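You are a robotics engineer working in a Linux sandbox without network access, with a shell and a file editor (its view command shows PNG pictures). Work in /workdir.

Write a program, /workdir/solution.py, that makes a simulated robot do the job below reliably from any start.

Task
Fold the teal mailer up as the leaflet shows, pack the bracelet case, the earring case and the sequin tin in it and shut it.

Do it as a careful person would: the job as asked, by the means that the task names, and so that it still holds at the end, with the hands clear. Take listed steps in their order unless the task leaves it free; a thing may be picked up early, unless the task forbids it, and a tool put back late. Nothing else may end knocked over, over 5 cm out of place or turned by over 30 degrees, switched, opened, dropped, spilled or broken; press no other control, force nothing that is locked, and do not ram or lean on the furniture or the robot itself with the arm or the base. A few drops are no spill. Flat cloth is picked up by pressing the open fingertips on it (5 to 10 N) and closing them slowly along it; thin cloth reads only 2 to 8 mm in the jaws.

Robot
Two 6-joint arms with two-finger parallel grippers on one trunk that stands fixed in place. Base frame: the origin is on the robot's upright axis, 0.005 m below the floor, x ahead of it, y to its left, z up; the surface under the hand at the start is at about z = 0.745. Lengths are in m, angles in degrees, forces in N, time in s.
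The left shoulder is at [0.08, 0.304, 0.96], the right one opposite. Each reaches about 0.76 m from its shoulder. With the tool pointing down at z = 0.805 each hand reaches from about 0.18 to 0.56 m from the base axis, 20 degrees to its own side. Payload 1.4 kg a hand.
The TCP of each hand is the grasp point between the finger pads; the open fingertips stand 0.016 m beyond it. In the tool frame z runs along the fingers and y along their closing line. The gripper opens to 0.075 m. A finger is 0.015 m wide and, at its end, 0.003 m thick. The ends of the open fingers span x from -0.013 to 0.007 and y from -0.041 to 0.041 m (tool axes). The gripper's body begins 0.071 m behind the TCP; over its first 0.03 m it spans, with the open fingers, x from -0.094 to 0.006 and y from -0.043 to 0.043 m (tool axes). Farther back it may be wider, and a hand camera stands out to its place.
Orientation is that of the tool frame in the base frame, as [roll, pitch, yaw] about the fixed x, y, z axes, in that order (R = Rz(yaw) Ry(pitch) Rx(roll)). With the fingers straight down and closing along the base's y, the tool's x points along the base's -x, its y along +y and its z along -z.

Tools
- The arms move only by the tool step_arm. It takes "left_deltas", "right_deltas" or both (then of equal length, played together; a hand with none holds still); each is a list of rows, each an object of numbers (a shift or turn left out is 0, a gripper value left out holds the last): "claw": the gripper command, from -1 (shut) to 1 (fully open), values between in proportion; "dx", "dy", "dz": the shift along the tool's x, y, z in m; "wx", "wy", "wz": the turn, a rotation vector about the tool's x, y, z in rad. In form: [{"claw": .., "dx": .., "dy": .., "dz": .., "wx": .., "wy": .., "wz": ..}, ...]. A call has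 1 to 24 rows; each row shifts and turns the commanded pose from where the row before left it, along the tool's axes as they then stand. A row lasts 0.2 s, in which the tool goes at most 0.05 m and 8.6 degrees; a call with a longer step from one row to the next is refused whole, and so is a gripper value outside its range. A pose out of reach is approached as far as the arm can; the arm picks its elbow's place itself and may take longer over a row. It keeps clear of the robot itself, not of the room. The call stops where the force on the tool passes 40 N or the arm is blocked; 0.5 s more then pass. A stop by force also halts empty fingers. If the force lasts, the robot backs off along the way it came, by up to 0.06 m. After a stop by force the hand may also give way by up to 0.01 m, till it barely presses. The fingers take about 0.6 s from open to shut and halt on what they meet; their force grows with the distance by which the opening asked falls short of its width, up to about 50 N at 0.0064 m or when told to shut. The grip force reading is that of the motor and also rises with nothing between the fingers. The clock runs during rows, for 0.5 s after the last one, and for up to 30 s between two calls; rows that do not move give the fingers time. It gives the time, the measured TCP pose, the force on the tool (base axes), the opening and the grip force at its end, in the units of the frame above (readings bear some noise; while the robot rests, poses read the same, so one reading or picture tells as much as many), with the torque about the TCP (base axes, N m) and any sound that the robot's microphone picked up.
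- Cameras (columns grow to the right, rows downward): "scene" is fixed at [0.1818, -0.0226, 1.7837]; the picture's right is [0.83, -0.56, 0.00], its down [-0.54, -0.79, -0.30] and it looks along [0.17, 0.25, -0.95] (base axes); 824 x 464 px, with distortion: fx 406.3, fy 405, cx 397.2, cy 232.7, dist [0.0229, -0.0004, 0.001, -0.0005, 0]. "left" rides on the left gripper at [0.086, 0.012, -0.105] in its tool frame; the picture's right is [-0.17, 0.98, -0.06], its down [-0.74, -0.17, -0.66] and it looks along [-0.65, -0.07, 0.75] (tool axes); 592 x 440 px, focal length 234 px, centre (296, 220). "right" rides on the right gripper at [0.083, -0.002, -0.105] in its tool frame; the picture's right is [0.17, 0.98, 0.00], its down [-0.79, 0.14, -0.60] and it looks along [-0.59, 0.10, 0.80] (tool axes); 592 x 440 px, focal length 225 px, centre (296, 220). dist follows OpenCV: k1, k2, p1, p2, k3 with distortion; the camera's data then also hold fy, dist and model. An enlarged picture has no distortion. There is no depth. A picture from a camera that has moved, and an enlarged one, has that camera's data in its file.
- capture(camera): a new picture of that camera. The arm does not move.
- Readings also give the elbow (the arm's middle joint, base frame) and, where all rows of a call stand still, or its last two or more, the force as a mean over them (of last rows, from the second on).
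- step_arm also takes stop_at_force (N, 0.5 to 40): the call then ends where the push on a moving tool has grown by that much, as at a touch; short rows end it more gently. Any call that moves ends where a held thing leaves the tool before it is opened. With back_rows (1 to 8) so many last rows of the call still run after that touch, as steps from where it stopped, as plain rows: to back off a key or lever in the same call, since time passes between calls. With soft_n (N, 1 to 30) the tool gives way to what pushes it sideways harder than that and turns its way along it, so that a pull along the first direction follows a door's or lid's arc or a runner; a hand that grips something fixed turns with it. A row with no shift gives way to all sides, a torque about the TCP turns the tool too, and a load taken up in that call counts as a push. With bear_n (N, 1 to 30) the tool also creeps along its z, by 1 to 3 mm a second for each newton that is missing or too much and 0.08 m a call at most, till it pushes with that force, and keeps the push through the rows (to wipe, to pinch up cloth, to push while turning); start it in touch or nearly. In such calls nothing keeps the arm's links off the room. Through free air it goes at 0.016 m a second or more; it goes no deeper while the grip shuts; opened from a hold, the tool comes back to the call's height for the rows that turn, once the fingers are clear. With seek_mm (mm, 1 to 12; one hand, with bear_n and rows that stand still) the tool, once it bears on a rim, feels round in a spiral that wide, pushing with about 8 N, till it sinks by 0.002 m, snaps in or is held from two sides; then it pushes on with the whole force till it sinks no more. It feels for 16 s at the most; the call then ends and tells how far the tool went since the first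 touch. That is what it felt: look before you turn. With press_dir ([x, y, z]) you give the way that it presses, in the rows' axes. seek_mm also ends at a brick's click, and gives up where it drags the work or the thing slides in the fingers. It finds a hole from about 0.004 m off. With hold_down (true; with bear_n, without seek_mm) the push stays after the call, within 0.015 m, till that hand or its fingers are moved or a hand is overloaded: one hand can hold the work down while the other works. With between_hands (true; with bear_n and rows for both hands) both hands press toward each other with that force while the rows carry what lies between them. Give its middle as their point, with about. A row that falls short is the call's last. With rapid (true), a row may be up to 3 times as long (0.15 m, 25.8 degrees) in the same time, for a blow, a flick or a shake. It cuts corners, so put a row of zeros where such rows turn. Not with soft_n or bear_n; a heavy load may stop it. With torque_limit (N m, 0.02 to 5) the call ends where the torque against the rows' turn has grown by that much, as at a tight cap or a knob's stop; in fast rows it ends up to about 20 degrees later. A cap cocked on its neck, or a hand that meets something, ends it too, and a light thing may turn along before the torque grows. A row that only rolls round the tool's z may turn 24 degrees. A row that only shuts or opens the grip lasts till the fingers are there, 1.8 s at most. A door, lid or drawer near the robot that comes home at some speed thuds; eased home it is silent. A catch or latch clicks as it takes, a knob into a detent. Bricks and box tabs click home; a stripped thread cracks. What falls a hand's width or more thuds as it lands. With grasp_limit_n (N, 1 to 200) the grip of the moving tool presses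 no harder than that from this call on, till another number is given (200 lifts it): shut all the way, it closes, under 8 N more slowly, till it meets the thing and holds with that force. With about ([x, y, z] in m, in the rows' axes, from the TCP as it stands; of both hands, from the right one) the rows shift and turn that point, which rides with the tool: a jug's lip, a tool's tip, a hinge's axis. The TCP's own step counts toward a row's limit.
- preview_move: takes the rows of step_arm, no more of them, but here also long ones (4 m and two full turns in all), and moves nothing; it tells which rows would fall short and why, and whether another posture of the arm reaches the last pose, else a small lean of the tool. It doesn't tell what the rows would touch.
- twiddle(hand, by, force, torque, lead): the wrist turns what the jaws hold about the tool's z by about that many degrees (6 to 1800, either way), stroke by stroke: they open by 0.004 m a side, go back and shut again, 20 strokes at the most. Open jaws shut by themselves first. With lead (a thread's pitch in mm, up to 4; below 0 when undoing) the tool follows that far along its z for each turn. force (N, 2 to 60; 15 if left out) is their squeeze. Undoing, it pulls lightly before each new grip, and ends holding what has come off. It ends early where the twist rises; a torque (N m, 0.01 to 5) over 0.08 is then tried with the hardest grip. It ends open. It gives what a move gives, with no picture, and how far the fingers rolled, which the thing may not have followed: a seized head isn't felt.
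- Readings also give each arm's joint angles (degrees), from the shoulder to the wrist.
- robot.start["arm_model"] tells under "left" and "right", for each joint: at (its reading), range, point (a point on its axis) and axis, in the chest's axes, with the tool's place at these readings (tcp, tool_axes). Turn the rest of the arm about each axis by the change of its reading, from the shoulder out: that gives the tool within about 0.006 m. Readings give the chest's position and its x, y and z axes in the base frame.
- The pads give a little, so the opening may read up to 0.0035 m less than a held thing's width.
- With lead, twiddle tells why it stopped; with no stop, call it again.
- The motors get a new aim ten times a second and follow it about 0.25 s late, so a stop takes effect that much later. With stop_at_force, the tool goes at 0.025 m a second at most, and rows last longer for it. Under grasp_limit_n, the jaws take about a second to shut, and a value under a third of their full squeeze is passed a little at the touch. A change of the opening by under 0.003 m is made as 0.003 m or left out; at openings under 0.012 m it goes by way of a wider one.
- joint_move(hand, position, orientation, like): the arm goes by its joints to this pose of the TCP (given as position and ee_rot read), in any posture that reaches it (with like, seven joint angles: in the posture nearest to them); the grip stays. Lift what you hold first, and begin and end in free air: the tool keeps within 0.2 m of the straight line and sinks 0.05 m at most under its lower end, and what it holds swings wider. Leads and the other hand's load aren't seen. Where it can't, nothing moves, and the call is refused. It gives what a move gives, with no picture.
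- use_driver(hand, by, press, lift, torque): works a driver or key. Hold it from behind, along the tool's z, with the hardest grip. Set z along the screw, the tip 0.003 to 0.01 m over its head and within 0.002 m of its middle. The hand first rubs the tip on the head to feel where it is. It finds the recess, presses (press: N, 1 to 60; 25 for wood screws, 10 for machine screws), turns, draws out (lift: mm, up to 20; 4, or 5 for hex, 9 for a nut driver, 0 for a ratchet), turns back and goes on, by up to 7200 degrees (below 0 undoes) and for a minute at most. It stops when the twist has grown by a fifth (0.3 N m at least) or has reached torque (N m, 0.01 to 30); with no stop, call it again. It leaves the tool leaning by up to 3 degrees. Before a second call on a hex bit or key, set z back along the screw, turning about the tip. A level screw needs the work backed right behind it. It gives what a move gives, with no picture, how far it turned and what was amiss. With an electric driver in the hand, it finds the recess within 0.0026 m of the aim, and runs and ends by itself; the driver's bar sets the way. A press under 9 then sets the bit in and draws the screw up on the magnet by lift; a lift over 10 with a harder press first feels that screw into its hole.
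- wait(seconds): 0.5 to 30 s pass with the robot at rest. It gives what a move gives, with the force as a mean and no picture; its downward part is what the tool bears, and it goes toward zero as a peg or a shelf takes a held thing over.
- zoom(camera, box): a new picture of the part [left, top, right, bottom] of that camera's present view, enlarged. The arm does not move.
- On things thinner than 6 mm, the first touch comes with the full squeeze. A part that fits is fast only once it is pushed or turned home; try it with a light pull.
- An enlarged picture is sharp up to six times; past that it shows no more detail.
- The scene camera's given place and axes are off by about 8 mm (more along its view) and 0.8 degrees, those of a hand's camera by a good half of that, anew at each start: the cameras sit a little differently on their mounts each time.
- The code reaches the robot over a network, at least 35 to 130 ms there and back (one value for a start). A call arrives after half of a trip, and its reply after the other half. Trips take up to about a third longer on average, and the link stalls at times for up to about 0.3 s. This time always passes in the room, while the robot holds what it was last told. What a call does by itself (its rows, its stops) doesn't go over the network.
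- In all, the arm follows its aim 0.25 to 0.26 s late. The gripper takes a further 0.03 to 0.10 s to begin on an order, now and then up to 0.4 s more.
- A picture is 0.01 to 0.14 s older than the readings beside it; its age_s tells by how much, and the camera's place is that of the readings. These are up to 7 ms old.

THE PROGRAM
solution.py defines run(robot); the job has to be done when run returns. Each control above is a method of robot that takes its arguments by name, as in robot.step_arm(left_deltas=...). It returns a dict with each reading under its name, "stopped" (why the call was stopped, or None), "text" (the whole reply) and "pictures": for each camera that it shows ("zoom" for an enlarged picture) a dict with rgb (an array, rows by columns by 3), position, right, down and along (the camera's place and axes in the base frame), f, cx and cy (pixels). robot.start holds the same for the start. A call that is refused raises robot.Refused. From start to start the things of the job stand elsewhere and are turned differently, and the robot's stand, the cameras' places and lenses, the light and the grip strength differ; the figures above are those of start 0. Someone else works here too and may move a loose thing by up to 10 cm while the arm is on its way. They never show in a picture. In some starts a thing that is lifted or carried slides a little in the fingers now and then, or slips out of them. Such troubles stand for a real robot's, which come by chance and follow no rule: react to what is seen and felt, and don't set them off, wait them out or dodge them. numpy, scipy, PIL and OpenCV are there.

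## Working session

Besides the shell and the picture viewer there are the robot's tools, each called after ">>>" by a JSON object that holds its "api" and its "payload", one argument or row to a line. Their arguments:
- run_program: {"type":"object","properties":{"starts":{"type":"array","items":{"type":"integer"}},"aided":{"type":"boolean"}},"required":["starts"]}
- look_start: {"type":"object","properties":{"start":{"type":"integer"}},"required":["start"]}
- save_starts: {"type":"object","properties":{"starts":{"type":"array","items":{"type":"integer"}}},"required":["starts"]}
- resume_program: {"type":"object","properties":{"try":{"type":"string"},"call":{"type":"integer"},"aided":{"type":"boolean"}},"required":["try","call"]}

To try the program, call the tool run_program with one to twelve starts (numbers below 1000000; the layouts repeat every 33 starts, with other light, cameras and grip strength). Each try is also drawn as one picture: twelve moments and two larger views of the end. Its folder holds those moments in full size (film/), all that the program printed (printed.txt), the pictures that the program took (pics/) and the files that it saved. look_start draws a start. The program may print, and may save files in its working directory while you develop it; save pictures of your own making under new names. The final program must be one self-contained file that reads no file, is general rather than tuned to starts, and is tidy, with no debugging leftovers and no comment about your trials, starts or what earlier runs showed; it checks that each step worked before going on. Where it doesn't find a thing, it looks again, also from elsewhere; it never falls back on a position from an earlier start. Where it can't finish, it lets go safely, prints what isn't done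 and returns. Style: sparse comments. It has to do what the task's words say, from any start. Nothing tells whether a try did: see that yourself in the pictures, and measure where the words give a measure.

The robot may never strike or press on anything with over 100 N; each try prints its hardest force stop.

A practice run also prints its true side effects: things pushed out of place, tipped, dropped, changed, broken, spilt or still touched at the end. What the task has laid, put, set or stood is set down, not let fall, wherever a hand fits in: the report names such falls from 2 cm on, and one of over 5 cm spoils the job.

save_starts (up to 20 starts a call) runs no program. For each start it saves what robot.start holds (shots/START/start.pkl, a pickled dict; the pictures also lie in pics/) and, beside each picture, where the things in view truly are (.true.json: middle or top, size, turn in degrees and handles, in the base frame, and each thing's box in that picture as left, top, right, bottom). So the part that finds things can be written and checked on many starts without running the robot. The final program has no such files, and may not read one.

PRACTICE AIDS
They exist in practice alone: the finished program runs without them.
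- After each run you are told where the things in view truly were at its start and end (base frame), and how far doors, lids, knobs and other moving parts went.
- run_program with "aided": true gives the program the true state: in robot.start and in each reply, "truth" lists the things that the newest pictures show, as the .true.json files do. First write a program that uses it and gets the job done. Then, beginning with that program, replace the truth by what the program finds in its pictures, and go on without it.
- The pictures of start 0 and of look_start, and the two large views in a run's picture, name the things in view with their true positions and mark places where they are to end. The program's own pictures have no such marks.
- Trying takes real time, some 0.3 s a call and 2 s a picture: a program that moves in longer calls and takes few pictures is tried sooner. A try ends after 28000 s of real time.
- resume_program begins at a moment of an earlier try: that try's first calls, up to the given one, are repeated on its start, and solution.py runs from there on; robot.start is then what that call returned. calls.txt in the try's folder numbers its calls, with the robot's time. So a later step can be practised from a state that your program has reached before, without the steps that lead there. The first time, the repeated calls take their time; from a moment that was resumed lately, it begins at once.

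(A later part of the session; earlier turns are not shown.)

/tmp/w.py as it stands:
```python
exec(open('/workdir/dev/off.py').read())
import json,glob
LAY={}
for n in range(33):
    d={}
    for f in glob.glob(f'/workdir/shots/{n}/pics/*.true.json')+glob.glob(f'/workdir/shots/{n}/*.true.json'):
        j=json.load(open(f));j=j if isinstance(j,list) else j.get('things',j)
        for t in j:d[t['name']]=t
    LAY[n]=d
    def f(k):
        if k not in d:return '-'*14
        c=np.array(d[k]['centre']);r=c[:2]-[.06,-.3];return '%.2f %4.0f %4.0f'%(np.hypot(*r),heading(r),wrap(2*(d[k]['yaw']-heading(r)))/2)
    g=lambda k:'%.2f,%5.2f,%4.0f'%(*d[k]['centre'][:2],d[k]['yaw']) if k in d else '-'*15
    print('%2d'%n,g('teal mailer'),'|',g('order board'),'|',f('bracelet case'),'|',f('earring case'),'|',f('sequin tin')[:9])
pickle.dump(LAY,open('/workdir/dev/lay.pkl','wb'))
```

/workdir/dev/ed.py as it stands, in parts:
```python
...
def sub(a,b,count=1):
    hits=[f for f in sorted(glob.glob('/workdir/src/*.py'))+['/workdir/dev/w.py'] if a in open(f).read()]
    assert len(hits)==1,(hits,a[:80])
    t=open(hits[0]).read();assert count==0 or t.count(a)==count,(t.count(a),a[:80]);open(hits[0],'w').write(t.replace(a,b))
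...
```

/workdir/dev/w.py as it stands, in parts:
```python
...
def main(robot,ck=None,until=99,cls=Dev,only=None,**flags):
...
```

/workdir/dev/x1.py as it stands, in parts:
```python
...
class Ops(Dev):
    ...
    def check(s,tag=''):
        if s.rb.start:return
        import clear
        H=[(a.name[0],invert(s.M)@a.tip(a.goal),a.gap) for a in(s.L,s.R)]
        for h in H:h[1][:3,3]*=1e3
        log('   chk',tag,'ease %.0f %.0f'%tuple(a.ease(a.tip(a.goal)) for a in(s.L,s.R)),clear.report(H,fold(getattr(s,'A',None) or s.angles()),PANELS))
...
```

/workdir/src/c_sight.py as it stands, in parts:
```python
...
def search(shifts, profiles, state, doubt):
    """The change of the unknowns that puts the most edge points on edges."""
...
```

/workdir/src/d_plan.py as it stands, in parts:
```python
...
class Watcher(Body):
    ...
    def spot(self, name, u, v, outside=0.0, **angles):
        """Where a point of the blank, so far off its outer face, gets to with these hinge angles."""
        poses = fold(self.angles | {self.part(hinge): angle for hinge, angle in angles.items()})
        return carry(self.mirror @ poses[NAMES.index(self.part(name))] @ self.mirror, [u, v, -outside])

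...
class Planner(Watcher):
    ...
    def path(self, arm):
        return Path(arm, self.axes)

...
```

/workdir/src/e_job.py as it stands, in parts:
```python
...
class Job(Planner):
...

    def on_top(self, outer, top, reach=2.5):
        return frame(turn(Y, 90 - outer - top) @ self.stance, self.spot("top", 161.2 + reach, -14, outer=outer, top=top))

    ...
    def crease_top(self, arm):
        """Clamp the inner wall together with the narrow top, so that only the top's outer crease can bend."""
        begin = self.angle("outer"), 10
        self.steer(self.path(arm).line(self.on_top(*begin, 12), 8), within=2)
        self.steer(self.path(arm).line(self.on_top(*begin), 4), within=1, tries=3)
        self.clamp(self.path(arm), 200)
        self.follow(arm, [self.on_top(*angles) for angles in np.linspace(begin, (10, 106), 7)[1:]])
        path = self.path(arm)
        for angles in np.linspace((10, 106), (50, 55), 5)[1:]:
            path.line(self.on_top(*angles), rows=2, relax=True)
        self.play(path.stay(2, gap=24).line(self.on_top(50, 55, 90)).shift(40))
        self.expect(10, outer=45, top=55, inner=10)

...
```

```bash
cd /workdir && sed -E 's/ [LR](be|fe|o|t|i)=[-0-9]+//g' runs/111_start6/log.txt; grep -n "!!" runs/106_start6/log.txt | cut -c1-150; sed -E 's/ (L(be|fe|o|t|i|w)|L|T|Rw)=[-0-9]+//g' runs/112_start8/log.txt
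```

```text
761 434,62,748 y-79 B=90 L=-10 Lw=93 Rw=94 T=61
764 434,62,748 y-79 B=90 L=-10 Lw=93 Rw=94 T=61
765 434,62,748 y-79 B=90 L=-10 Lw=93 Rw=94 T=61
766 434,62,748 y-79 B=90 L=-7 Lw=93 Rw=94 T=84
767 434,62,748 y-79 B=90 F=90 L=-4 Lw=93 Rw=94 T=92
768 434,62,748 y-79 B=90 F=90 L=-1 Lw=93 Rw=94 T=103
769 434,62,748 y-79 B=90 F=90 L=-1 Lw=93 Rw=94 T=112
770 434,62,748 y-79 B=90 F=90 L=9 Lw=93 Rw=94 T=117
771 434,62,748 y-79 B=91 F=90 L=18 Lw=93 Rw=94 T=121
772 434,62,748 y-79 B=91 F=90 L=30 Lw=93 Rw=94 T=124
773 435,62,748 y-79 B=91 F=90 L=54 Lw=93 Rw=94 T=118
774 438,63,748 y-79 B=91 F=90 L=63 Lw=93 Rw=94 T=113
775 442,63,748 y-79 B=91 F=90 L=71 Lw=93 Rw=94 T=108
776 448,63,748 y-79 B=91 F=91 L=71 Lw=93 Rw=94 T=103
777 448,63,748 y-79 B=91 F=90 L=70 Lw=93 Rw=94 T=103
778 448,63,748 y-79 B=91 F=89 L=91 Lw=93 Rw=94 T=88
779 448,63,748 y-79 B=91 F=89 L=91 Lw=93 Rw=94 T=88
30:  #88 !! stopped in row 16 (left hand): the force on the tool passed its limit at 40 N (the readings are from after the stop); the commanded pose i
73:  #231 !! the right forearm leant on something, up to 5 N
74:  #232 !! the right forearm leant on something, up to 6 N
75:  #233 !! the right forearm leant on something, up to 6 N
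76:  #234 !! the right forearm leant on something, up to 5 N
77:  #238 !! the right forearm leant on something, up to 8 N
113:  #477 !! heard: click, click
123:  #555 !! heard: click, click
428 384,189,739 y-83 B=80 F=84 Rbe=82 Rfe=83
431 384,189,739 y-83 B=80 F=84 Rbe=82 Rfe=83
432 384,189,739 y-83 B=80 F=84 Rbe=82 Rfe=83
433 386,185,740 y-83 t1 B=80 F=89 Rbe=82 Rfe=83
434 419,186,741 y-56 t1 B=80 F=88 Rbe=82 Rfe=83
435 419,186,739 y-56 B=80 F=86 Rbe=82 Rfe=83
438 419,186,739 y-56 B=80
439 419,186,739 y-56 B=80 F=86 Rbe=82 Rfe=83 Ri=21 Rt=1
440 419,186,739 y-56 F=86 Rbe=82 Rfe=83 Ri=21 Rt=1
444 419,186,739 y-56 F=86 Rbe=82 Rfe=83 Ri=21 Rt=1
445 419,186,739 y-56 F=86 Rbe=82 Rfe=83 Ri=21 Rt=1
446 420,184,739 y-56 F=89 Rbe=82 Rfe=83 Ri=21 Rt=1
447 420,184,739 y-56 F=89 Rbe=82 Rfe=83 Ri=21 Rt=1
448 420,184,739 y-56 B=80 F=89 Rbe=82 Rfe=83 Ri=21 Rt=1
449 420,184,739 y-56 B=80 F=89 Rbe=82 Rfe=83 Ri=21 Rt=1
450 420,184,739 y-56 B=80 F=89 Rbe=90 Rfe=83 Ri=21 Rt=1
451 420,184,739 y-56 B=82 F=89 Rbe=90 Rfe=83 Ri=21 Rt=1
452 420,184,739 y-56 F=89 Rbe=82 Rfe=83 Ri=21 Rt=1
453 420,184,739 y-56 B=82 F=89 Rfe=83 Ri=21 Rt=1
454 420,184,739 y-56 B=82 F=89 Rfe=83 Ri=21 Rt=1
455 420,184,739 y-56 B=82 F=89 Rfe=83 Ri=21 Rt=1
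456 420,184,739 y-56 B=82 F=89 Rfe=83 Ri=21 Rt=1
457 420,184,739 y-56 B=82 F=89 Rbe=82 Rfe=83 Ri=21
458 420,184,739 y-56 B=82 F=89 Rbe=82 Rfe=83 Ri=35 Ro=8 Rt=7
459 420,184,739 y-56 B=82 F=89 Rbe=82 Rfe=83 Ri=35 Ro=16 Rt=7
460 420,184,739 y-56 F=89 Rbe=82 Rfe=83 Ri=31 Ro=29 Rt=6
461 420,184,739 y-56 F=89 Rbe=82 Rfe=85 Ri=26 Ro=45 Rt=4
462 420,184,739 y-56 F=89 Rbe=82 Rfe=87 Ri=23 Ro=55 Rt=3
463 420,184,739 y-56 F=89 Rbe=85 Rfe=88 Ri=19 Ro=67 Rt=1
464 420,184,739 y-56 F=89 Rbe=87 Rfe=88 Ri=17 Ro=76 Rt=1
465 420,184,739 y-56 F=89 Rbe=89 Rfe=89 Ri=14 Ro=85
466 420,184,739 y-56 F=89 Rbe=90 Rfe=90 Ri=15 Ro=90
467 420,184,739 y-56 F=89 Rbe=82 Rfe=86 Ri=16 Ro=43 Rt=-2
470 420,184,739 y-56 F=89 Rbe=82 Rfe=86 Ri=16 Ro=43 Rt=-2
471 420,184,739 y-56 F=89 Rbe=82 Rfe=86 Ri=16 Ro=43 Rt=-2
472 420,184,739 y-56 F=89 Rbe=82 Rfe=86 Ri=16 Ro=43 Rt=-2
473 420,184,739 y-56 F=89 Rbe=82 Rfe=86 Ri=16 Ro=43 Rt=-2
474 420,184,739 y-56 F=89 Rbe=82 Rfe=86 Ri=16 Ro=43 Rt=-2
475 420,184,739 y-56 F=89 Rbe=82 Rfe=86 Ri=10 Ro=42
476 420,184,739 y-56 F=89 Rbe=82 Rfe=85 Ri=10 Ro=40 Rt=12
477 421,184,739 y-56 F=89 Rbe=82 Rfe=85 Ri=12 Ro=40 Rt=20
478 421,184,739 y-56 F=89 Rbe=82 Rfe=84 Ri=12 Ro=32 Rt=39
479 421,184,739 y-56 F=89 Rbe=82 Rfe=83 Ri=13 Ro=25 Rt=57
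480 421,184,739 y-56 B=81 F=90 Rbe=82 Rfe=83 Ri=13 Ro=13 Rt=80
481 421,184,739 y-56 B=81 F=90 Rbe=82 Rfe=83 Ri=13 Ro=6 Rt=98
482 421,184,739 y-56 F=89 Rbe=82 Rfe=83 Ri=19 Ro=32 Rt=50
483 421,184,739 y-56 B=81 F=89 Rbe=82 Rfe=83 Ri=19 Ro=32 Rt=50
486 421,184,739 y-56 B=81 F=89 Rbe=82 Rfe=83 Ri=19 Ro=32 Rt=50
487 421,184,739 y-56 B=81 F=89 Rbe=82 Rfe=83 Ri=19 Ro=32 Rt=50
488 421,184,739 y-56 B=81 F=89 Rbe=82 Rfe=84 Ri=23 Ro=32 Rt=55
489 421,184,739 y-56 F=89 Rbe=82 Rfe=85 Ri=26 Ro=38 Rt=60
490 421,184,739 y-56 F=89 Rbe=82 Rfe=87 Ri=26 Ro=54 Rt=62
491 421,184,739 y-56 F=89 Rbe=86 Rfe=88 Ri=26 Ro=72 Rt=62
492 421,184,739 y-56 F=89 Rbe=91 Rfe=90 Ri=27 Ro=89 Rt=62
493 421,186,739 y-55 F=89 Rbe=90 Rfe=90 Ri=112 Ro=90 Rt=68
494 419,188,739 y-55 B=83 F=89 Rbe=90 Rfe=90 Ri=112 Ro=90 Rt=68
495 418,189,739 y-54 t1 B=83 F=89 Rbe=90 Rfe=90 Ri=112 Ro=90 Rt=67
496 412,174,746 y-55 t5 B=83 F=89 Rbe=89 Rfe=90 Ri=99 Ro=89 Rt=71
497 412,175,747 y-55 t5 B=83 F=89 Rbe=90 Rfe=90 Ri=108 Ro=90 Rt=70
498 411,174,742 y-55 t3 B=84 F=88 Rbe=90 Rfe=90 Ri=104 Ro=90 Rt=76
  #608 !! heard: click, click
499 411,183,740 y-54 t2 B=84 F=88 Rbe=90 Rfe=90 Ri=100 Ro=90 Rt=80
500 410,190,739 y-55 B=84 F=88 Rbe=90 Rfe=90 Ri=99 Ro=90 Rt=82
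```

```bash
cd /workdir && cat dev/jl.py; python3 dev/jl.py 106_start6 761 803
```

```text
"""jl.py run a b: tip pose (mailer axes), lag, per call"""
import sys,glob,os;sys.path.insert(0,'/workdir/dev');os.chdir('/tmp');from w import *
d=f'/workdir/runs/{sys.argv[1]}/';lo,hi=map(int,sys.argv[2:4])
D=[pickle.load(open(f,'rb')) for f in sorted(glob.glob(d+'ck*.pkl'))];D=[x for x in D if x[0]<=lo][-1][2]
L=pickle.load(open([f for f in sorted(glob.glob(d+'look_*.pkl')) if int(f[-8:-4])>lo][0],'rb'));AX=L['prior'][0]@np.diag([SIGN[L['side']],1,1,1.]);o=[];last=None
for l in open(d+'joints.txt'):
    n,a,fn,goal,q,*_=json.loads(l)
    if lo<=n<=hi:
        A=D['arms'][a];p,g=(carry(invert(AX),A.tip(np.array(x))[:3,3]) for x in(q,goal));o.append((f'\n{fn} {a[0]} ' if (fn,a)!=last else '')+f'#{n} %d,%d,%d(%d,%d,%d)'%(*np.round(p),*np.round(p-g)));last=fn,a
print(' '.join(o))

travel l #761 23,71,227(3,2,0) 
shut l #764 23,71,227(3,1,0) #765 20,70,227(0,-1,-1) 
tuck_in l #766 20,57,199(0,-1,-8) #767 20,53,193(0,1,-1) #768 20,45,180(1,-1,-1) #769 20,41,172(1,1,6) #770 19,32,171(-1,8,13) #771 19,19,169(0,10,23) #772 20,9,164(1,12,31) #773 25,-29,92(6,-18,-27) #774 24,-27,80(5,-12,-23) #775 21,-27,76(2,-5,-13) #776 19,-30,68(-1,-6,-7) #777 16,-35,83(-3,9,0) 
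shut l #778 14,-39,64(-5,8,-1) #779 22,-37,155(7,3,-2) 
travel l #781 522,-40,232(3,1,-3) #783 30,-21,153(2,0,-1) 
shut l #786 31,-22,155(2,1,-1) #787 30,-22,157(2,1,0) 
tuck_in l #788 32,-19,114(4,-7,-11) #789 28,-6,107(1,-5,-6) #790 25,7,101(-1,-4,-3) #791 27,11,95(1,-3,-3) #792 28,12,93(1,-1,-2) #793 28,11,92(1,-1,0) #794 27,11,89(1,0,0) #795 28,9,86(1,0,0) #796 25,9,82(-1,1,0) #797 25,8,80(-1,0,1) #798 26,7,75(-1,0,0) #799 25,0,88(-3,13,4) 
shut l #800 24,-6,64(-4,9,-1) #801 29,-4,153(5,2,-3) 
travel l #803 524,-37,233(5,4,-2)
2:- Leaflet: 1 flat, 2 front+back wall up, 3 ears in, 4 outer side walls up, 5 inner walls rolled over (tabs in slots), 6 wings+tuck folded, 7 lid shut (tuck inside front wall, wings inside).
3-- Mailer frame (mm): u = yaw direction (right), v toward lid. floor u+-98.2 v+-61.5; front/back wall to |v|=124.5 (u+-95.5, notch r10 in front);
4-  ears hinge u=95: (95,65),(149,65),(153,69),(153,107),(128.5,120.5),(95,122.5); lid v124.6..243.9 u+-87.5; wing hinge 87: (87.5,127),(96,128.5),(105,133),(113,139),(123,149.5),(141,177.5),(141,218),(88,236.5)
5-  tuck 243.9..300 u+-82.5 r24; outer 98.2..161.2 v+-63; top ..168 v+-59; inner ..230 v 58.5->56; tabs v=+-32.5(+-11) to 233; slots u90..94.5, |v|19.5..45.5
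6-- items: bracelet 100x40x17 purple, earring 50x50x17 red, tin d44x17 gold; on board 290x100x9. inside region 152x96 centre v=+4
7-- mailer yaw -47..-125 (start 2: -176); x .30-.47, y -.06...39. WALL on right (hit it at right hand [0.2,-0.55,1.0] start 3), wall behind leaflet.
8-- Arm very soft (~0.5 N/mm z), friction play +-6mm z; commanded pose persists between calls (changes after stop_at_force/bear_n). step_arm returns no pictures.
--
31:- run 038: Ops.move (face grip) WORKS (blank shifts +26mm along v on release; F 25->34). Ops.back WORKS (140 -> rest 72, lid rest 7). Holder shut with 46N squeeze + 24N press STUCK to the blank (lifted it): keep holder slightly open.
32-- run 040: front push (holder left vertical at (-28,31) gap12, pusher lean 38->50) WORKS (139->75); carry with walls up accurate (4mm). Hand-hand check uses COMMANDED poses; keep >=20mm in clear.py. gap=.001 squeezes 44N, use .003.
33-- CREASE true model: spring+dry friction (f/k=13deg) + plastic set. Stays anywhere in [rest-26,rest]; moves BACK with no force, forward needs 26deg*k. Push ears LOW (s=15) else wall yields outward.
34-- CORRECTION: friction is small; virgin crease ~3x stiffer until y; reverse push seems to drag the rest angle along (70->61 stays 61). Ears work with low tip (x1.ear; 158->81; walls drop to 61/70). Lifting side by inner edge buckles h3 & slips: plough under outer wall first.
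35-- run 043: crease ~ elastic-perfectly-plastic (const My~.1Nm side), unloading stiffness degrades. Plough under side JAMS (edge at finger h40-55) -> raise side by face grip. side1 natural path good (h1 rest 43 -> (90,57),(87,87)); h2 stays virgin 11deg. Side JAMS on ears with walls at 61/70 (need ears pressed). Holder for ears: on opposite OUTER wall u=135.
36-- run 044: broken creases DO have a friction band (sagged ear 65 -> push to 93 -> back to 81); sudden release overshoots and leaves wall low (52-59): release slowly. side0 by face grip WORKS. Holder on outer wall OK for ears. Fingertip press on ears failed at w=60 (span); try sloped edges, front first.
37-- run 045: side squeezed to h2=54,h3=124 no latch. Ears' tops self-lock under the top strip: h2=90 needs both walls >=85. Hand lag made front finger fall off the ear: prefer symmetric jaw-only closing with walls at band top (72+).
--
48:- run 057: grasp_limit 5 on thin card still gives 22N. Ear clamp as holder buckles ears inward: dropped. With B=81 again h2=55 at shut, no latch.
49-- run 059: h2=55 is simply the tight sandwich; dragging down gives only 59; jaws are 87 deep for collisions (no rack contact). h2 yields at ~1.1x h3's moment -> push at r~20 so h2 takes the fold. square() w/ 7N only got 85 (opening jaws pulled walls back).
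50-- run 060: r=19 push w/o tangential force: h2 stayed 14 (h3 had been pre-bent to 70 by the pinch so it is the soft one). Model = elastic-perfectly-plastic, reload reaches My at previous max.
51-- run 061: tangential friction force just slides (finger-card mu is low, ~.5); rolling squeezed jaws stalls at tight sandwich h2=58. Virgin h2 peak >1.12x h3 plateau. NEW IDEA "roof": own-side hand leans out 50deg, sloped edges horizontal, presses strip flat + holds box; other hand pushes inner wall home.
52-- run 062: roof WORKS (20N: h2 42 -> creeps to 70). steer() on a sticking contact winds up tangentially and the tip slips under the wall edge: use force feed-forward there.
53-- run 063: roof 26N -> h2 78-83, walls pulled to 84. Inner wall then jams at phi=166 where tabs physically hit the floor (self-locking). Must relax roof to let tabs ride.
54-- run 064: other-hand push cannot beat tab friction (box slides). After roof (h2 max 90) rests: h1 50, h2 52, h3 50. => roof, then jaw squeeze by same hand (straddle rigidly with the side from h1=50).
--
69:- run 078: LID SHUT and stays (89.7, tuck 98, wings 89; no click). But lid stalled at 10deg with wings at 82, then snapped (box tilt 29).
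70:- Wing collision probably staircase (no cam): want wing rest >=89 -> full pinch. Order: sides, PACK (lid at -9 leaves room), tuck, wings, shut. Pack layout: bracelet (-27,0)->push to v31 (jaws v, cam +u lean 20), earring (52,0), tin (-25,-20) jaws u lean front 12.
71-- run 079: PACK failed: swing hit right wing (box moved), wrist j5 motor (pokes ~95mm radially outward) caught the tuck, 60N grip BROKE the bracelet (13N fine). => collision-checked travel, look before placing, grasp limit 12 for all packing, place tilted 20deg toward -v (bracelet (-27,27), earring (53,16)), tin (-24,-18) lean 20-28; lean toward camera <=20.
72-- NOW: rewriting clean program in mm (src/*.py), dev wrapper dev/w.py
73-- run 082: rewrite runs to the ears on start 12; vision on folded states good (<=3mm, 4deg; top/inner split ambiguous). Back wall sags 86->77 in tows (lid at -11), roof then fails.
74-- run 084/085: top creased by DEEP face grip (regrip at rest, gap 28; sliding at gap 12 jams) works: 88 -> rest 44. No latch with B=75 (reached h2=77).
75-- run 086: withdrawing the holder before the back crease lets the box escape (85mm; look share 0.08). Keep holder.
76-- run 087: BOTH sides latch with deep-grip crease (10,106) + front-wall holder, right one marginal (B 78->84 by jiggling). ck 087 ck13 call 501
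--
```

```bash
cd /workdir && for r in 103_start0 103_start1 103_start2 103_start3 106_start4 106_start5 106_start6; do a=$(grep -m1 "shut the lid" runs/$r/log.txt | sed -E 's/.*#([0-9]+).*/\1/'); [ -z "$a" ] && continue; echo "== $r"; grep -A3 -m1 "shut the lid" runs/$r/log.txt | tail -2 | sed -E 's/ [LR](be|fe|o|i)=[-0-9]+//g' | cut -c1-120; python3 dev/jl.py $r $((a+1)) $((a+30)) | grep tuck_in | head -1; done; python3 dev/s.py 103 106
```

```text
== 103_start0
  #727 326,163,746 y-66 B=90 L=-8 Lt=84 Lw=94 Rw=94 T=50 |598,0.80 e-1,0,-0
  #746 328,165,746 y-66 B=91 F=89 L=91 Lt=84 Lw=94 Rt=43 Rw=94 T=89 |756,0.82 e-4,-1,-0
tuck_in l #730 20,55,207(0,-1,-4) #731 19,49,197(0,-1,-1) #732 19,45,183(-1,0,0) #733 19,39,167(-1,0,2) #734 20,22,157(0,0,1) #735 20,11,148(0,3,3) #736 19,2,135(-1,5,3) #737 20,-6,120(0,4,2) #738 21,-18,102(1,-3,-1) #739 21,-24,88(0,-3,-2) #740 20,-26,73(0,-2,-3) #741 23,-37,85(2,6,1) 
== 103_start1
  #802 367,117,744 y-90 B=89 L=-17 Lt=79 Lw=94 Rw=99 T=60 |616,0.90 e-1,0,-1
  #820 381,118,744 y-91 B=91 F=87 L=80 Lt=79 Lw=94 Rt=45 Rw=100 T=97 |880,0.80 e-2,-1,-0 T-7
tuck_in l #804 18,77,203(-1,-2,-5) #805 18,70,197(-1,-1,-2) #806 18,65,187(-1,0,0) #807 17,60,178(-1,3,6) #808 18,38,170(-1,-1,5) #809 22,16,149(3,-5,-5) #810 20,7,142(1,2,2) #811 20,-4,128(1,2,3) #812 21,-15,107(2,-3,-1) #813 20,-21,89(1,-2,-4) #814 18,-22,79(-1,1,2) #815 19,-34,83(0,7,-2) 
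== 103_start2
  #825 432,98,748 y-81 B=90 L=-16 Lt=80 Lw=93 Rt=76 Rw=94 T=64 |495,0.90 e-1,1,0
  #844 423,98,748 y-81 B=91 F=90 L=85 Lt=80 Lw=93 Rt=76 Rw=94 T=95 |782,0.95 e1,-6,0 T-6
tuck_in l #828 21,68,200(-1,-3,-6) #829 21,63,195(-1,-1,-1) #830 21,59,186(0,1,2) #831 21,54,176(-1,2,6) #832 20,33,165(-1,0,2) #833 21,13,150(0,-2,-1) #834 20,5,141(-1,3,3) #835 20,-3,127(-1,5,5) #836 19,-6,111(-2,9,5) #837 19,-13,98(-2,7,7) #838 20,-27,69(-1,-3,-7) #839 23,-45,81(2,-1,-2) 
== 103_start3
  #751 395,56,747 y-80 B=90 L=-12 Lt=79 Lw=94 Rt=78 Rw=94 T=58 |604,0.93 e1,-1,0
  #770 395,56,747 y-80 B=91 F=89 L=91 Lt=79 Lw=94 Rt=78 Rw=94 T=89 |909,0.92 e1,-2,0
tuck_in l #754 21,63,204(0,-1,-4) #755 21,58,196(0,0,-1) #756 20,52,185(-1,0,2) #757 20,46,174(0,1,5) #758 21,25,161(0,-3,0) #759 20,13,155(0,2,6) #760 19,4,141(-1,5,5) #761 20,-7,123(-1,3,2) #762 19,-15,106(-2,1,1) #763 19,-24,87(-2,-2,-4) #764 19,-27,71(-2,-2,-5) #765 22,-38,84(1,7,0) 
== 106_start4
  #911 388,99,744 y-76 B=90 L=-11 Lt=81 Lw=94 Rt=72 Rw=94 T=57 |484,0.92 e4,-0,0
  #930 387,99,744 y-76 B=91 F=89 L=91 Lt=81 Lw=93 Rt=72 Rw=94 T=89 |862,0.92 e3,-4,0
tuck_in l #914 21,58,203(0,-3,-5) #915 20,52,194(0,-2,-3) #916 21,49,184(0,0,1) #917 20,43,170(0,1,3) #918 21,24,159(1,-2,1) #919 21,10,150(0,0,2) #920 21,3,138(0,4,4) #921 20,-7,122(-1,3,3) #922 19,-13,107(-1,3,3) #923 20,-23,90(-1,-1,-1) #924 20,-28,72(0,-3,-4) #925 21,-39,82(1,5,-2) 
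== 106_start5
  #867 406,77,737 y-88 B=90 L=-12 Lt=77 Lw=93 Rt=73 Rw=94 T=56 |417,0.91 e0,2,0
  #886 405,77,737 y-88 B=91 F=89 L=91 Lt=77 Lw=93 Rt=73 T=89 |686,0.91 e1,-1,0 L-4
tuck_in l #870 20,58,201(0,-4,-8) #871 20,55,195(0,-1,-3) #872 20,49,184(-1,-1,0) #873 20,45,171(0,1,3) #874 22,24,160(1,-2,1) #875 20,11,148(0,0,1) #876 20,4,141(-1,6,6) #877 20,-6,122(-1,4,2) #878 20,-11,107(0,4,3) #879 20,-22,88(0,0,-2) #880 20,-27,73(0,-2,-3) #881 22,-39,85(1,5,1) 
== 106_start6
  #763 434,62,748 y-79 B=90 L=-10 Lt=81 Lw=93 Rt=73 Rw=94 T=61 |614,0.89 e4,3,0
  #782 467,71,748 y-82 F=91 L=51 Lt=81 Lw=93 Rt=73 Rw=93 T=49 |655,0.95 e0,1,-0
tuck_in l #766 20,57,199(0,-1,-8) #767 20,53,193(0,1,-1) #768 20,45,180(1,-1,-1) #769 20,41,172(1,1,6) #770 19,32,171(-1,8,13) #771 19,19,169(0,10,23) #772 20,9,164(1,12,31) #773 25,-29,92(6,-18,-27) #774 24,-27,80(5,-12,-23) #775 21,-27,76(2,-5,-13) #776 19,-30,68(-1,-6,-7) #777 16,-35,83(-3,9,0) 
103_start0: [2]24 [3]> 23 [4]22 [5]> 17 [6]> > > lean6 lean5 lean6 lean6 lean6 lean7 90 [7]> 89 [8]> 84 [9]> > 83 [10]> 84 [11]81 [12]> clk 45 [13]> clk 84 [14][24 26 10 ] [15][-55 15 10 ] 84 [16][ 22 -18 10 ] [17]> [19]94 [20]DONE #746 t=1413 real=2200 94 

103_start1: [2]20 32 [3]24 [4]24 [5]> > > 17 [6]> lean5 lean6 lean6 lean5 lean8 88 [7]> 86 [8]> 83 [9]> 82 [10]> 81 [11]83 [12]> clk 45 [13]> clk 79 [14][22 27 10 ] [15][-61 16 10] 79 [16][ 21 -13 10 ] [17]> (stopped in row 8 (right hand): the held) !Slippedstopped in row 8 (right hand): held thing l@travel<park! > [19]99 > 99 [20]DONE #820 t=1530 real=2330 94 

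103_start2: [2]16 !stopped in row 18 (left hand): force on tool passe@lift_flap! 26 [3]> !stopped in row 17 (left hand): force on tool passe@lift_flap! > > > 23 [4]> 24 [5]> > 18 [6]> lean9 lean4 lean4 89 [7]> 84 [8]> 82 [9]82 [10]> 82 [11]80 [12](stopped in row 10 (right hand): the hel) !Slippedstopped in row 10 (right hand): held thing @lock_side<fold_side! > clk 76 [13]clk 80 [14][-32 31 10 ] 76 [15][50 18 10 ] 80 [16]> [-27 -5 18 ] tilt 27 [19]94 [20]DONE #844 t=1512 real=2303 93 

103_start3: [2]14 > 20 24 [3]23 [4]23 [5]> > 18 [6]> lean8 89 [7]> 90 [8]> 83 [9]> 84 [10]> 83 [11]84 [12]> clk 78 [13]> clk 79 [14]> [-29 26 10 ] 78 [15][48 20 10 ] 79 [16]> [-24 -4 20 ] tilt 31 [17]> [19]94 [20]DONE #770 t=1500 real=2240 94 

106_start10: [2]!stopped in row 3 (left hand): force on tool passed@lift_flap! !stopped in row 3 (left hand): force on tool passed@lift_flap! !stopped in row 9 (left hand): force on tool passed@lift_flap! !stopped in row 3 (left hand): force on tool passed@lift_flap! !stopped in row 9 (left hand): force on tool passed@lift_flap! !stopped in row 3 (left hand): force on tool passed@lift_flap! STOPPED at 2 start the front wall 

106_start4: [2]15 14 26 [3]23 [4]> 20 [5]> !fingers do not catch flap@lift_flap! 14 19 [6]> lean5 lean6 lean5 lean5 lean5 lean6 89 [7]> > > > > > > > 84 [8]> 82 [9]> 81 [10]> 84 [11]> 83 [12]> clk 72 [13]> clk 81 [14][ 8 33 10 ] 72 [15][-32 -20 10 ] 81 [16]!sequin tin is not in sight@pick_up<bring! !sequin tin is not in sight@pick_up<bring! !sequin tin is not in sight@pick_up<bring! !sequin tin is not in sight@pick_up<bring! [ 32 -24 10 ] [17]> [19]94 [20]DONE #930 t=1732 real=2537 93 

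106_start5: [2]> 18 23 [3]22 [4]24 [5]> > 18 [6]> lean8 89 [7]> 88 [8]> 84 [9]> 82 [10]> 82 [11]> 82 [12]> clk 46 46 46 > 73 [13]clk 77 [14]> !bracelet case has moved@over_thing<pick_up! [-3 30 10 ] 73 [15][ 28 -17 10 ] 77 [16]> [-34 -21 10 ] [17]> [18]> [19]94 [20]DONE #886 t=1698 real=2545 93 

106_start6: [2]> 14 !stopped in row 16 (left hand): force on tool passe@lift_flap! 29 [3]22 [4]20 [5]> > > 18 [6]> lean5 lean6 lean6 lean5 lean8 87 [7]> 83 [8]> 85 [9]82 [10]84 [11]82 [12]> clk 72 [13]> clk 81 [14]> [-0 34 10 ] 72 [15][ 29 -22 10 ] 81 [16]> [-30 -22 10 ] [17]> [19]94 [20]93 93 93 > !jaws missed card@take_front<tow! > !mailer has moved@approach<tow! > !mailer has moved@approach<tow! STOPPED at 20 shut the lid 

106_start7: [2]20 21 [3]22 [4]23 [5]> 16 [6]> lean6 lean7 lean6 lean6 lean4 lean7 91 [7]> 88 [8]> 83 [9]> 82 [10]> 82 [11]> 82 [12]> clk 75 [13]> clk 78 [14]!bracelet case is not in sight@pick_up<bring! !bracelet case has moved@over_thing<pick_up! !bracelet case has moved@over_thing<pick_up! !bracelet case has moved@over_thing<pick_up! !bracelet case has moved@over_thing<pick_up! !bracelet case has moved@over_thing<pick_up! STOPPED at 14 pack the bracelet case 

106_start8: [2]> > 24 [3]22 [4]22 [5]> > > 17 [6]> lean6 lean6 lean6 lean5 lean5 lean8 90 [7]> > 49 > 86 [8]82 [9]> 83 [10]> 82 [11]83 [12]> 22 22 38 > 37 > 41 STOPPED at 12 lock the right wall 41 
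```

```bash
cd /workdir && python3 - <<'P'
import json,numpy as np
np.set_printoptions(suppress=True,precision=1,linewidth=200)
for l in open('runs/106_start6/joints.txt'):
    n,a,fn,goal,q,sl,load,d,F=json.loads(l)
    if 766<=n<=776:print(n,np.array(goal),np.array(q)-goal,np.array(load[3:]),F)
P
ls runs/111_start6/pics | head -50 | tr '\n' ' '; cat dev/mont.py
```

```text
821_zoom.json 821_zoom.png 823_zoom.json 823_zoom.png 824_left.json 824_left.png 826_zoom.json 826_zoom.png 827_left.json 827_left.png 829_zoom.json 829_zoom.png 830_left.json 830_left.png 832_zoom.json 832_zoom.png 833_left.json 833_left.png 835_zoom.json 835_zoom.png 836_left.json 836_left.png 838_zoom.json 838_zoom.png 839_left.json 839_left.png 841_zoom.json 841_zoom.png 842_left.json 842_left.png 844_zoom.json 844_zoom.png 845_left.json 845_left.png 847_zoom.json 847_zoom.png 848_left.json 848_left.png 850_zoom.json 850_zoom.png 851_left.json 851_left.png 853_zoom.json 853_zoom.png 854_left.json 854_left.png 856_zoom.json 856_zoom.png 857_left.json 857_left.png import sys
from PIL import Image, ImageDraw
def mont(files,out,cols=3,w=None):
    ims=[Image.open(f).convert('RGB') for f in files]
    if w: ims=[i.resize((w,int(i.size[1]*w/i.size[0]))) for i in ims]
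    W=max(i.size[0] for i in ims);H=max(i.size[1] for i in ims)
    M=Image.new('RGB',(W*cols,H*((len(ims)+cols-1)//cols)))
    for k,i in enumerate(ims):
        ImageDraw.Draw(i).text((3,3),files[k].split('/')[-1],fill='yellow')
        M.paste(i,(W*(k%cols),H*(k//cols)))
    M.save(out);print(M.size)
if __name__=='__main__':
    mont(sys.argv[4:],sys.argv[1],int(sys.argv[2]),int(sys.argv[3]) or None)Traceback (most recent call last):
  File "<stdin>", line 4, in <module>
ValueError: not enough values to unpack (expected 9, got 8)
```

```bash
cd /workdir && python3 - <<'P'
import json,numpy as np
np.set_printoptions(suppress=True,precision=1,linewidth=200)
for l in open('runs/106_start6/joints.txt'):
    n,a,fn,goal,q,sl,load,d=json.loads(l)
    if 766<=n<=776:print(n,np.array(goal),np.array(q)-goal,np.array(load[3:]))
P
cd runs/111_start6/pics; python3 /workdir/dev/mont.py /workdir/dev/a.png 4 400 838_zoom.png 841_zoom.png 844_zoom.png 847_zoom.png 839_left.png 842_left.png 845_left.png 848_left.png
```

```text
766 [ 36.1  39.9  53.9  70.6 105.6 -45. ] [-0.   1.1 -0.3  0.4 -0.3  0.2] [ 0.4  1.8 -3.2  2.   0.3  0.5]
767 [ 36.7  38.3  59.2  67.  105.7 -44.5] [-0.3  1.2 -1.8  1.3 -0.4 -0.2] [ 0.4  1.2 -3.1  1.8  0.4  0.3]
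768 [ 37.2  37.2  64.2  63.3 105.8 -44. ] [ 0.   0.5 -0.8  1.  -0.   0.4] [ 0.5  0.7 -2.2  1.2  0.6  0.5]
769 [ 37.8  36.2  69.1  59.5 106.  -43.4] [ 0.1 -0.9  0.4 -0.2  0.6  0.1] [ 0.5  0.4 -1.8  0.7  0.7  0.3]
770 [ 39.4  33.8  75.   56.5 106.3 -41.7] [-0.1 -0.9 -1.  -0.2  1.6 -0.5] [ 0.4  0.8 -2.   0.8  0.3  0.2]
771 [ 40.9  32.1  80.2  53.3 106.6 -40.2] [ 0.1 -1.7 -1.5  0.5  2.6 -0.3] [ 0.5  1.3 -1.5  0.9 -0.5  0.5]
772 [ 42.1  31.3  84.6  50.1 106.8 -39. ] [ 0.3 -2.6 -1.8  1.1  4.  -0.2] [ 0.4  2.1 -0.8  0.7 -1.8  0.6]
773 [ 43.   31.1  88.2  46.8 107.  -38.1] [ 0.1  2.1  2.   0.1 -3.3  0.6] [ 0.3  3.4  0.1  0.1 -3.7  0.7]
774 [ 43.9  31.3  91.9  42.6 107.9 -37.3] [-0.2  2.2  1.2 -0.2 -2.7  0.3] [ 0.2  2.4 -0.9  0.  -2.1  0.5]
775 [ 47.9  29.1 102.3  29.8 116.5 -35.2] [-0.2  1.7 -0.3  0.7 -1.8  0.2] [ 0.3  1.3 -1.5  0.1 -0.7  0.3]
776 [ 51.6  29.5 110.6  16.8 125.6 -34.1] [ 0.4  0.6  0.1  0.5 -1.2  0.5] [ 0.5  0.4 -1.3 -0.2  0.2  0.2]
(1600, 594)
```

View /workdir/dev/a.png

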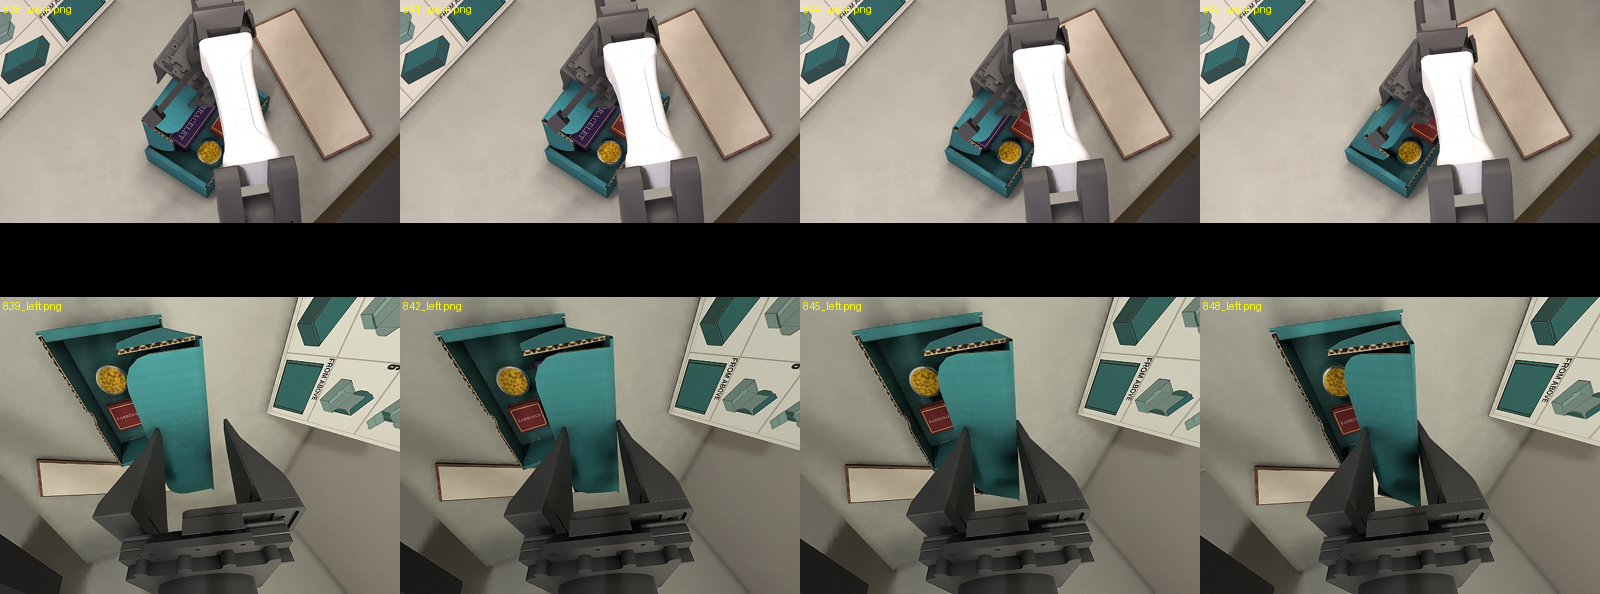

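```bash
cd /workdir && cat dev/ed.py; for r in runs/103_* runs/106_*; do echo -n "$r: "; sed -n '/^\[12\]/,/^\[14\]/p' $r/log.txt | grep -E " [LR]o=(2|3|4)[0-9] .*[LR]t=(3|4|5)[0-9]" | head -3 | python3 -c "
import sys,re
for l in sys.stdin:
    s='L' if re.search(r' Lo=[234]\d',l) else 'R'
    g=lambda k:(re.search(rf' {s}{k}=(-?\d+)',l) or [0,0])[1]
    e=lambda k:(re.search(rf' {s}{k}([+-]\d+)',l) or [0,''])[1]
    print(f' {s} o{g(\"o\")}{e(\"o\")} t{g(\"t\")}{e(\"t\")} i{g(\"i\")}{e(\"i\")}',re.search(r' e\S+',l)[0],end=' |')
print()"; done
```

```text
import glob
def sub(a,b,count=1):
    hits=[f for f in sorted(glob.glob('/workdir/src/*.py'))+['/workdir/dev/w.py'] if a in open(f).read()]
    assert len(hits)==1,(hits,a[:80])
    t=open(hits[0]).read();assert count==0 or t.count(a)==count,(t.count(a),a[:80]);open(hits[0],'w').write(t.replace(a,b))
def method(name,new):
    """replace a whole def"""
    import re
    for f in sorted(glob.glob('/workdir/src/*.py')):
        t=open(f).read();m=re.search(r'^( *)def '+name+r'\(',t,re.M)
        if m:
            e=re.compile(r'\n+(?= {0,%d}[^ \n])|\n*\Z'%len(m[1])).search(t,m.end());open(f,'w').write(t[:m.start()]+new.strip('\n')+t[e.start():]);return
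    raise KeyError(name)
runs/103_start0:  R o41 t44+7 i17-10  e0,4,0 | L o42 t-1 i18  e-3,0,0 | L o37 t44+5 i18-5  e-2,1,-0 |
runs/103_start1:  R o40 t46+8 i14-6  e-2,-0,-0 | L o42 t-1 i17  e-4,-3,0 | L o33 t50+7 i20-8  e-3,-5,-0 |
runs/103_start2:  R o40 t47+7 i16-7  e0,-4,-0 | R o49 t47+27 i57-28  e2,-1,-0 | L o34 t50 i11  e-3,-3,0 |
runs/103_start3:  R o37 t50+5 i16-5  e-2,4,-1 | L o37 t46+6 i18-8  e0,-2,-0 |
runs/106_start10: 
runs/106_start4:  R o33 t51+10 i18-9  e1,3,-0 | L o36 t45+9 i18-9  e-1,1,-0 |
runs/106_start5:  R o40 t46+11 i17-8  e-1,3,-0 | L o32 t50+7 i19-7  e-1,-4,-0 |
runs/106_start6:  R o35 t49+6 i18-7  e1,-2,-0 | L o31 t48+8 i20-8  e4,-6,0 |
runs/106_start7:  R o33 t49+12 i20-11  e2,2,-0 | L o36 t48+7 i16-8  e-2,1,0 |
runs/106_start8:  R o31 t32+22 i23-21  e3,-2,-0 | R o29 t38+14 i14-12  e2,-4,0 | R o46+4 t37-24 i14+15  e1,-4,-1 |
```

```bash
cd /workdir
python3 - <<'P'
import sys;sys.path.insert(0,'/workdir/dev')
from ed import *
sub("def on_top(self, outer, top, reach=2.5):","def on_top(self, outer, top, reach=0):")
sub('self.spot("top", 161.2 + reach, -14','self.spot("top", self.DEEP + reach, -14')
sub("self.on_top(*begin, 12), 8)","self.on_top(*begin, 11), 8)")
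P
cat > solution.py <<'E'
import sys,glob;sys.path.insert(0,'/workdir/dev');import w
def run(robot):
    n=max(int(d.split('/')[-1][:3]) for d in glob.glob('/workdir/runs/[0-9]*') if glob.glob(d+'/film.png'))
    deep=[161.2,158,154.5,166][n-112];w.log('deep',deep)
    w.main(robot,ck='106_start8/ck12.pkl',until=13,TRIES=1,DEEP=deep,TRACE=['crease_top'],CAM='zoom')
E
```

```text
(no output)
```

>>> {"api": "resume_program", "payload": {
  "try": "106_start8",
  "call": 427,
  "aided": true
}}

```text
start 8: the program ran to its end; ended at 927 s after 89 calls; force stops 0; side effects: none; picture: runs/113_start8/film.png
truly, at the start (base frame, m): teal mailer middle [0.342, 0.377, 0.739], turned -92.0 degrees; bracelet case middle [0.446, -0.093, 0.755], turned 143.0 degrees; teal mailer inside top [0.346, 0.377, 0.74], turned -92.0 degrees; earring case middle [0.344, -0.093, 0.755], turned -27.0 degrees; sequin tin middle [0.272, -0.1, 0.755], turned -167.0 degrees; teal mailer right outer wall middle [0.339, 0.247, 0.739], turned to 0.0 degrees (shut 90.0, open 0.0); teal mailer right wall top middle [0.338, 0.212, 0.739], turned to 0.0 degrees (shut 90.0, open 0.0); teal mailer right back ear middle [0.431, 0.252, 0.739], turned to 0.0 degrees (shut 90.0, open 0.0); teal mailer back wall middle [0.435, 0.374, 0.739], turned to -0.0 degrees (shut 90.0, open 0.0); teal mailer right front ear middle [0.247, 0.257, 0.739], turned to -0.0 degrees (shut 90.0, open 0.0); order board middle [0.366, -0.101, 0.742], turned -84.0 degrees; teal mailer front wall middle [0.25, 0.379, 0.739], turned to 0.0 degrees (shut 90.0, open 0.0); teal mailer right inner wall middle [0.337, 0.178, 0.739], turned to 0.0 degrees (shut 90.0, open 0.0); teal mailer right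 lid wing middle [0.525, 0.261, 0.739], turned to 0.0 degrees (shut 90.0, open 0.0); teal mailer lid middle [0.527, 0.372, 0.739], turned to 0.0 degrees (shut 90.0, open 0.0); teal mailer left outer wall middle [0.346, 0.507, 0.739], turned to 0.0 degrees (shut 90.0, open 0.0)
truly, at the end (base frame, m): teal mailer middle [0.395, 0.179, 0.739], turned -52.0 degrees; bracelet case middle [0.446, -0.093, 0.755], turned 143.0 degrees; teal mailer inside top [0.398, 0.181, 0.74], turned -52.0 degrees; earring case middle [0.344, -0.093, 0.755], turned -27.0 degrees; sequin tin middle [0.272, -0.1, 0.755], turned -167.0 degrees; teal mailer left lid wing middle [0.386, 0.313, 0.861], turned to 1.1 degrees (shut 90.0, open 0.0); teal mailer left inner wall middle [0.273, 0.333, 0.751], turned to 21.9 degrees (shut 90.0, open 0.0); order board middle [0.366, -0.101, 0.742], turned -84.0 degrees; teal mailer left wall top middle [0.292, 0.308, 0.739], turned to 0.5 degrees (shut 90.0, open 0.0); teal mailer left back ear middle [0.361, 0.278, 0.77], turned to 81.6 degrees (shut 90.0, open 0.0); teal mailer tuck flap middle [0.462, 0.232, 0.946], turned to 19.2 degrees (shut 90.0, open 0.0); teal mailer left outer wall middle [0.314, 0.281, 0.739], turned to 0.1 degrees (shut 90.0, open 0.0); teal mailer lid middle [0.455, 0.226, 0.86], turned to -10.8 degrees (shut 90.0, open 0.0); teal mailer left front ear middle [0.306, 0.234, 0.77], turned to 82.4 degrees (shut 90.0, open 0.0); teal mailer back wall middle [0.444, 0.217, 0.77], turned to 88.2 degrees (shut 90.0, open 0.0)
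truly, parts that move: teal mailer right outer wall turns from 90 (shut) to 0 (open) degrees: 0 at the start, 0 to 90.4 on the way, 89.6 at the end; teal mailer right wall top turns from 90 (shut) to 0 (open) degrees: 0 at the start, -1.4 to 95.9 on the way, 80.8 at the end; teal mailer right back ear turns from 90 (shut) to 0 (open) degrees: 0 at the start, 0 to 90 on the way, 89.5 at the end; teal mailer back wall turns from 90 (shut) to 0 (open) degrees: -0 at the start, -0 to 88.2 on the way, 88.2 at the end; teal mailer right front ear turns from 90 (shut) to 0 (open) degrees: -0 at the start, -0 to 90 on the way, 89.5 at the end; teal mailer front wall turns from 90 (shut) to 0 (open) degrees: 0 at the start, 0 to 90 on the way, 87.7 at the end; teal mailer right inner wall turns from 90 (shut) to 0 (open) degrees: 0 at the start, 0 to 111.9 on the way, 98.5 at the end; teal mailer right lid wing turns from 90 (shut) to 0 (open) degrees: 0 at the start, 0 to 0.4 on the way, 0.4 at the end
```

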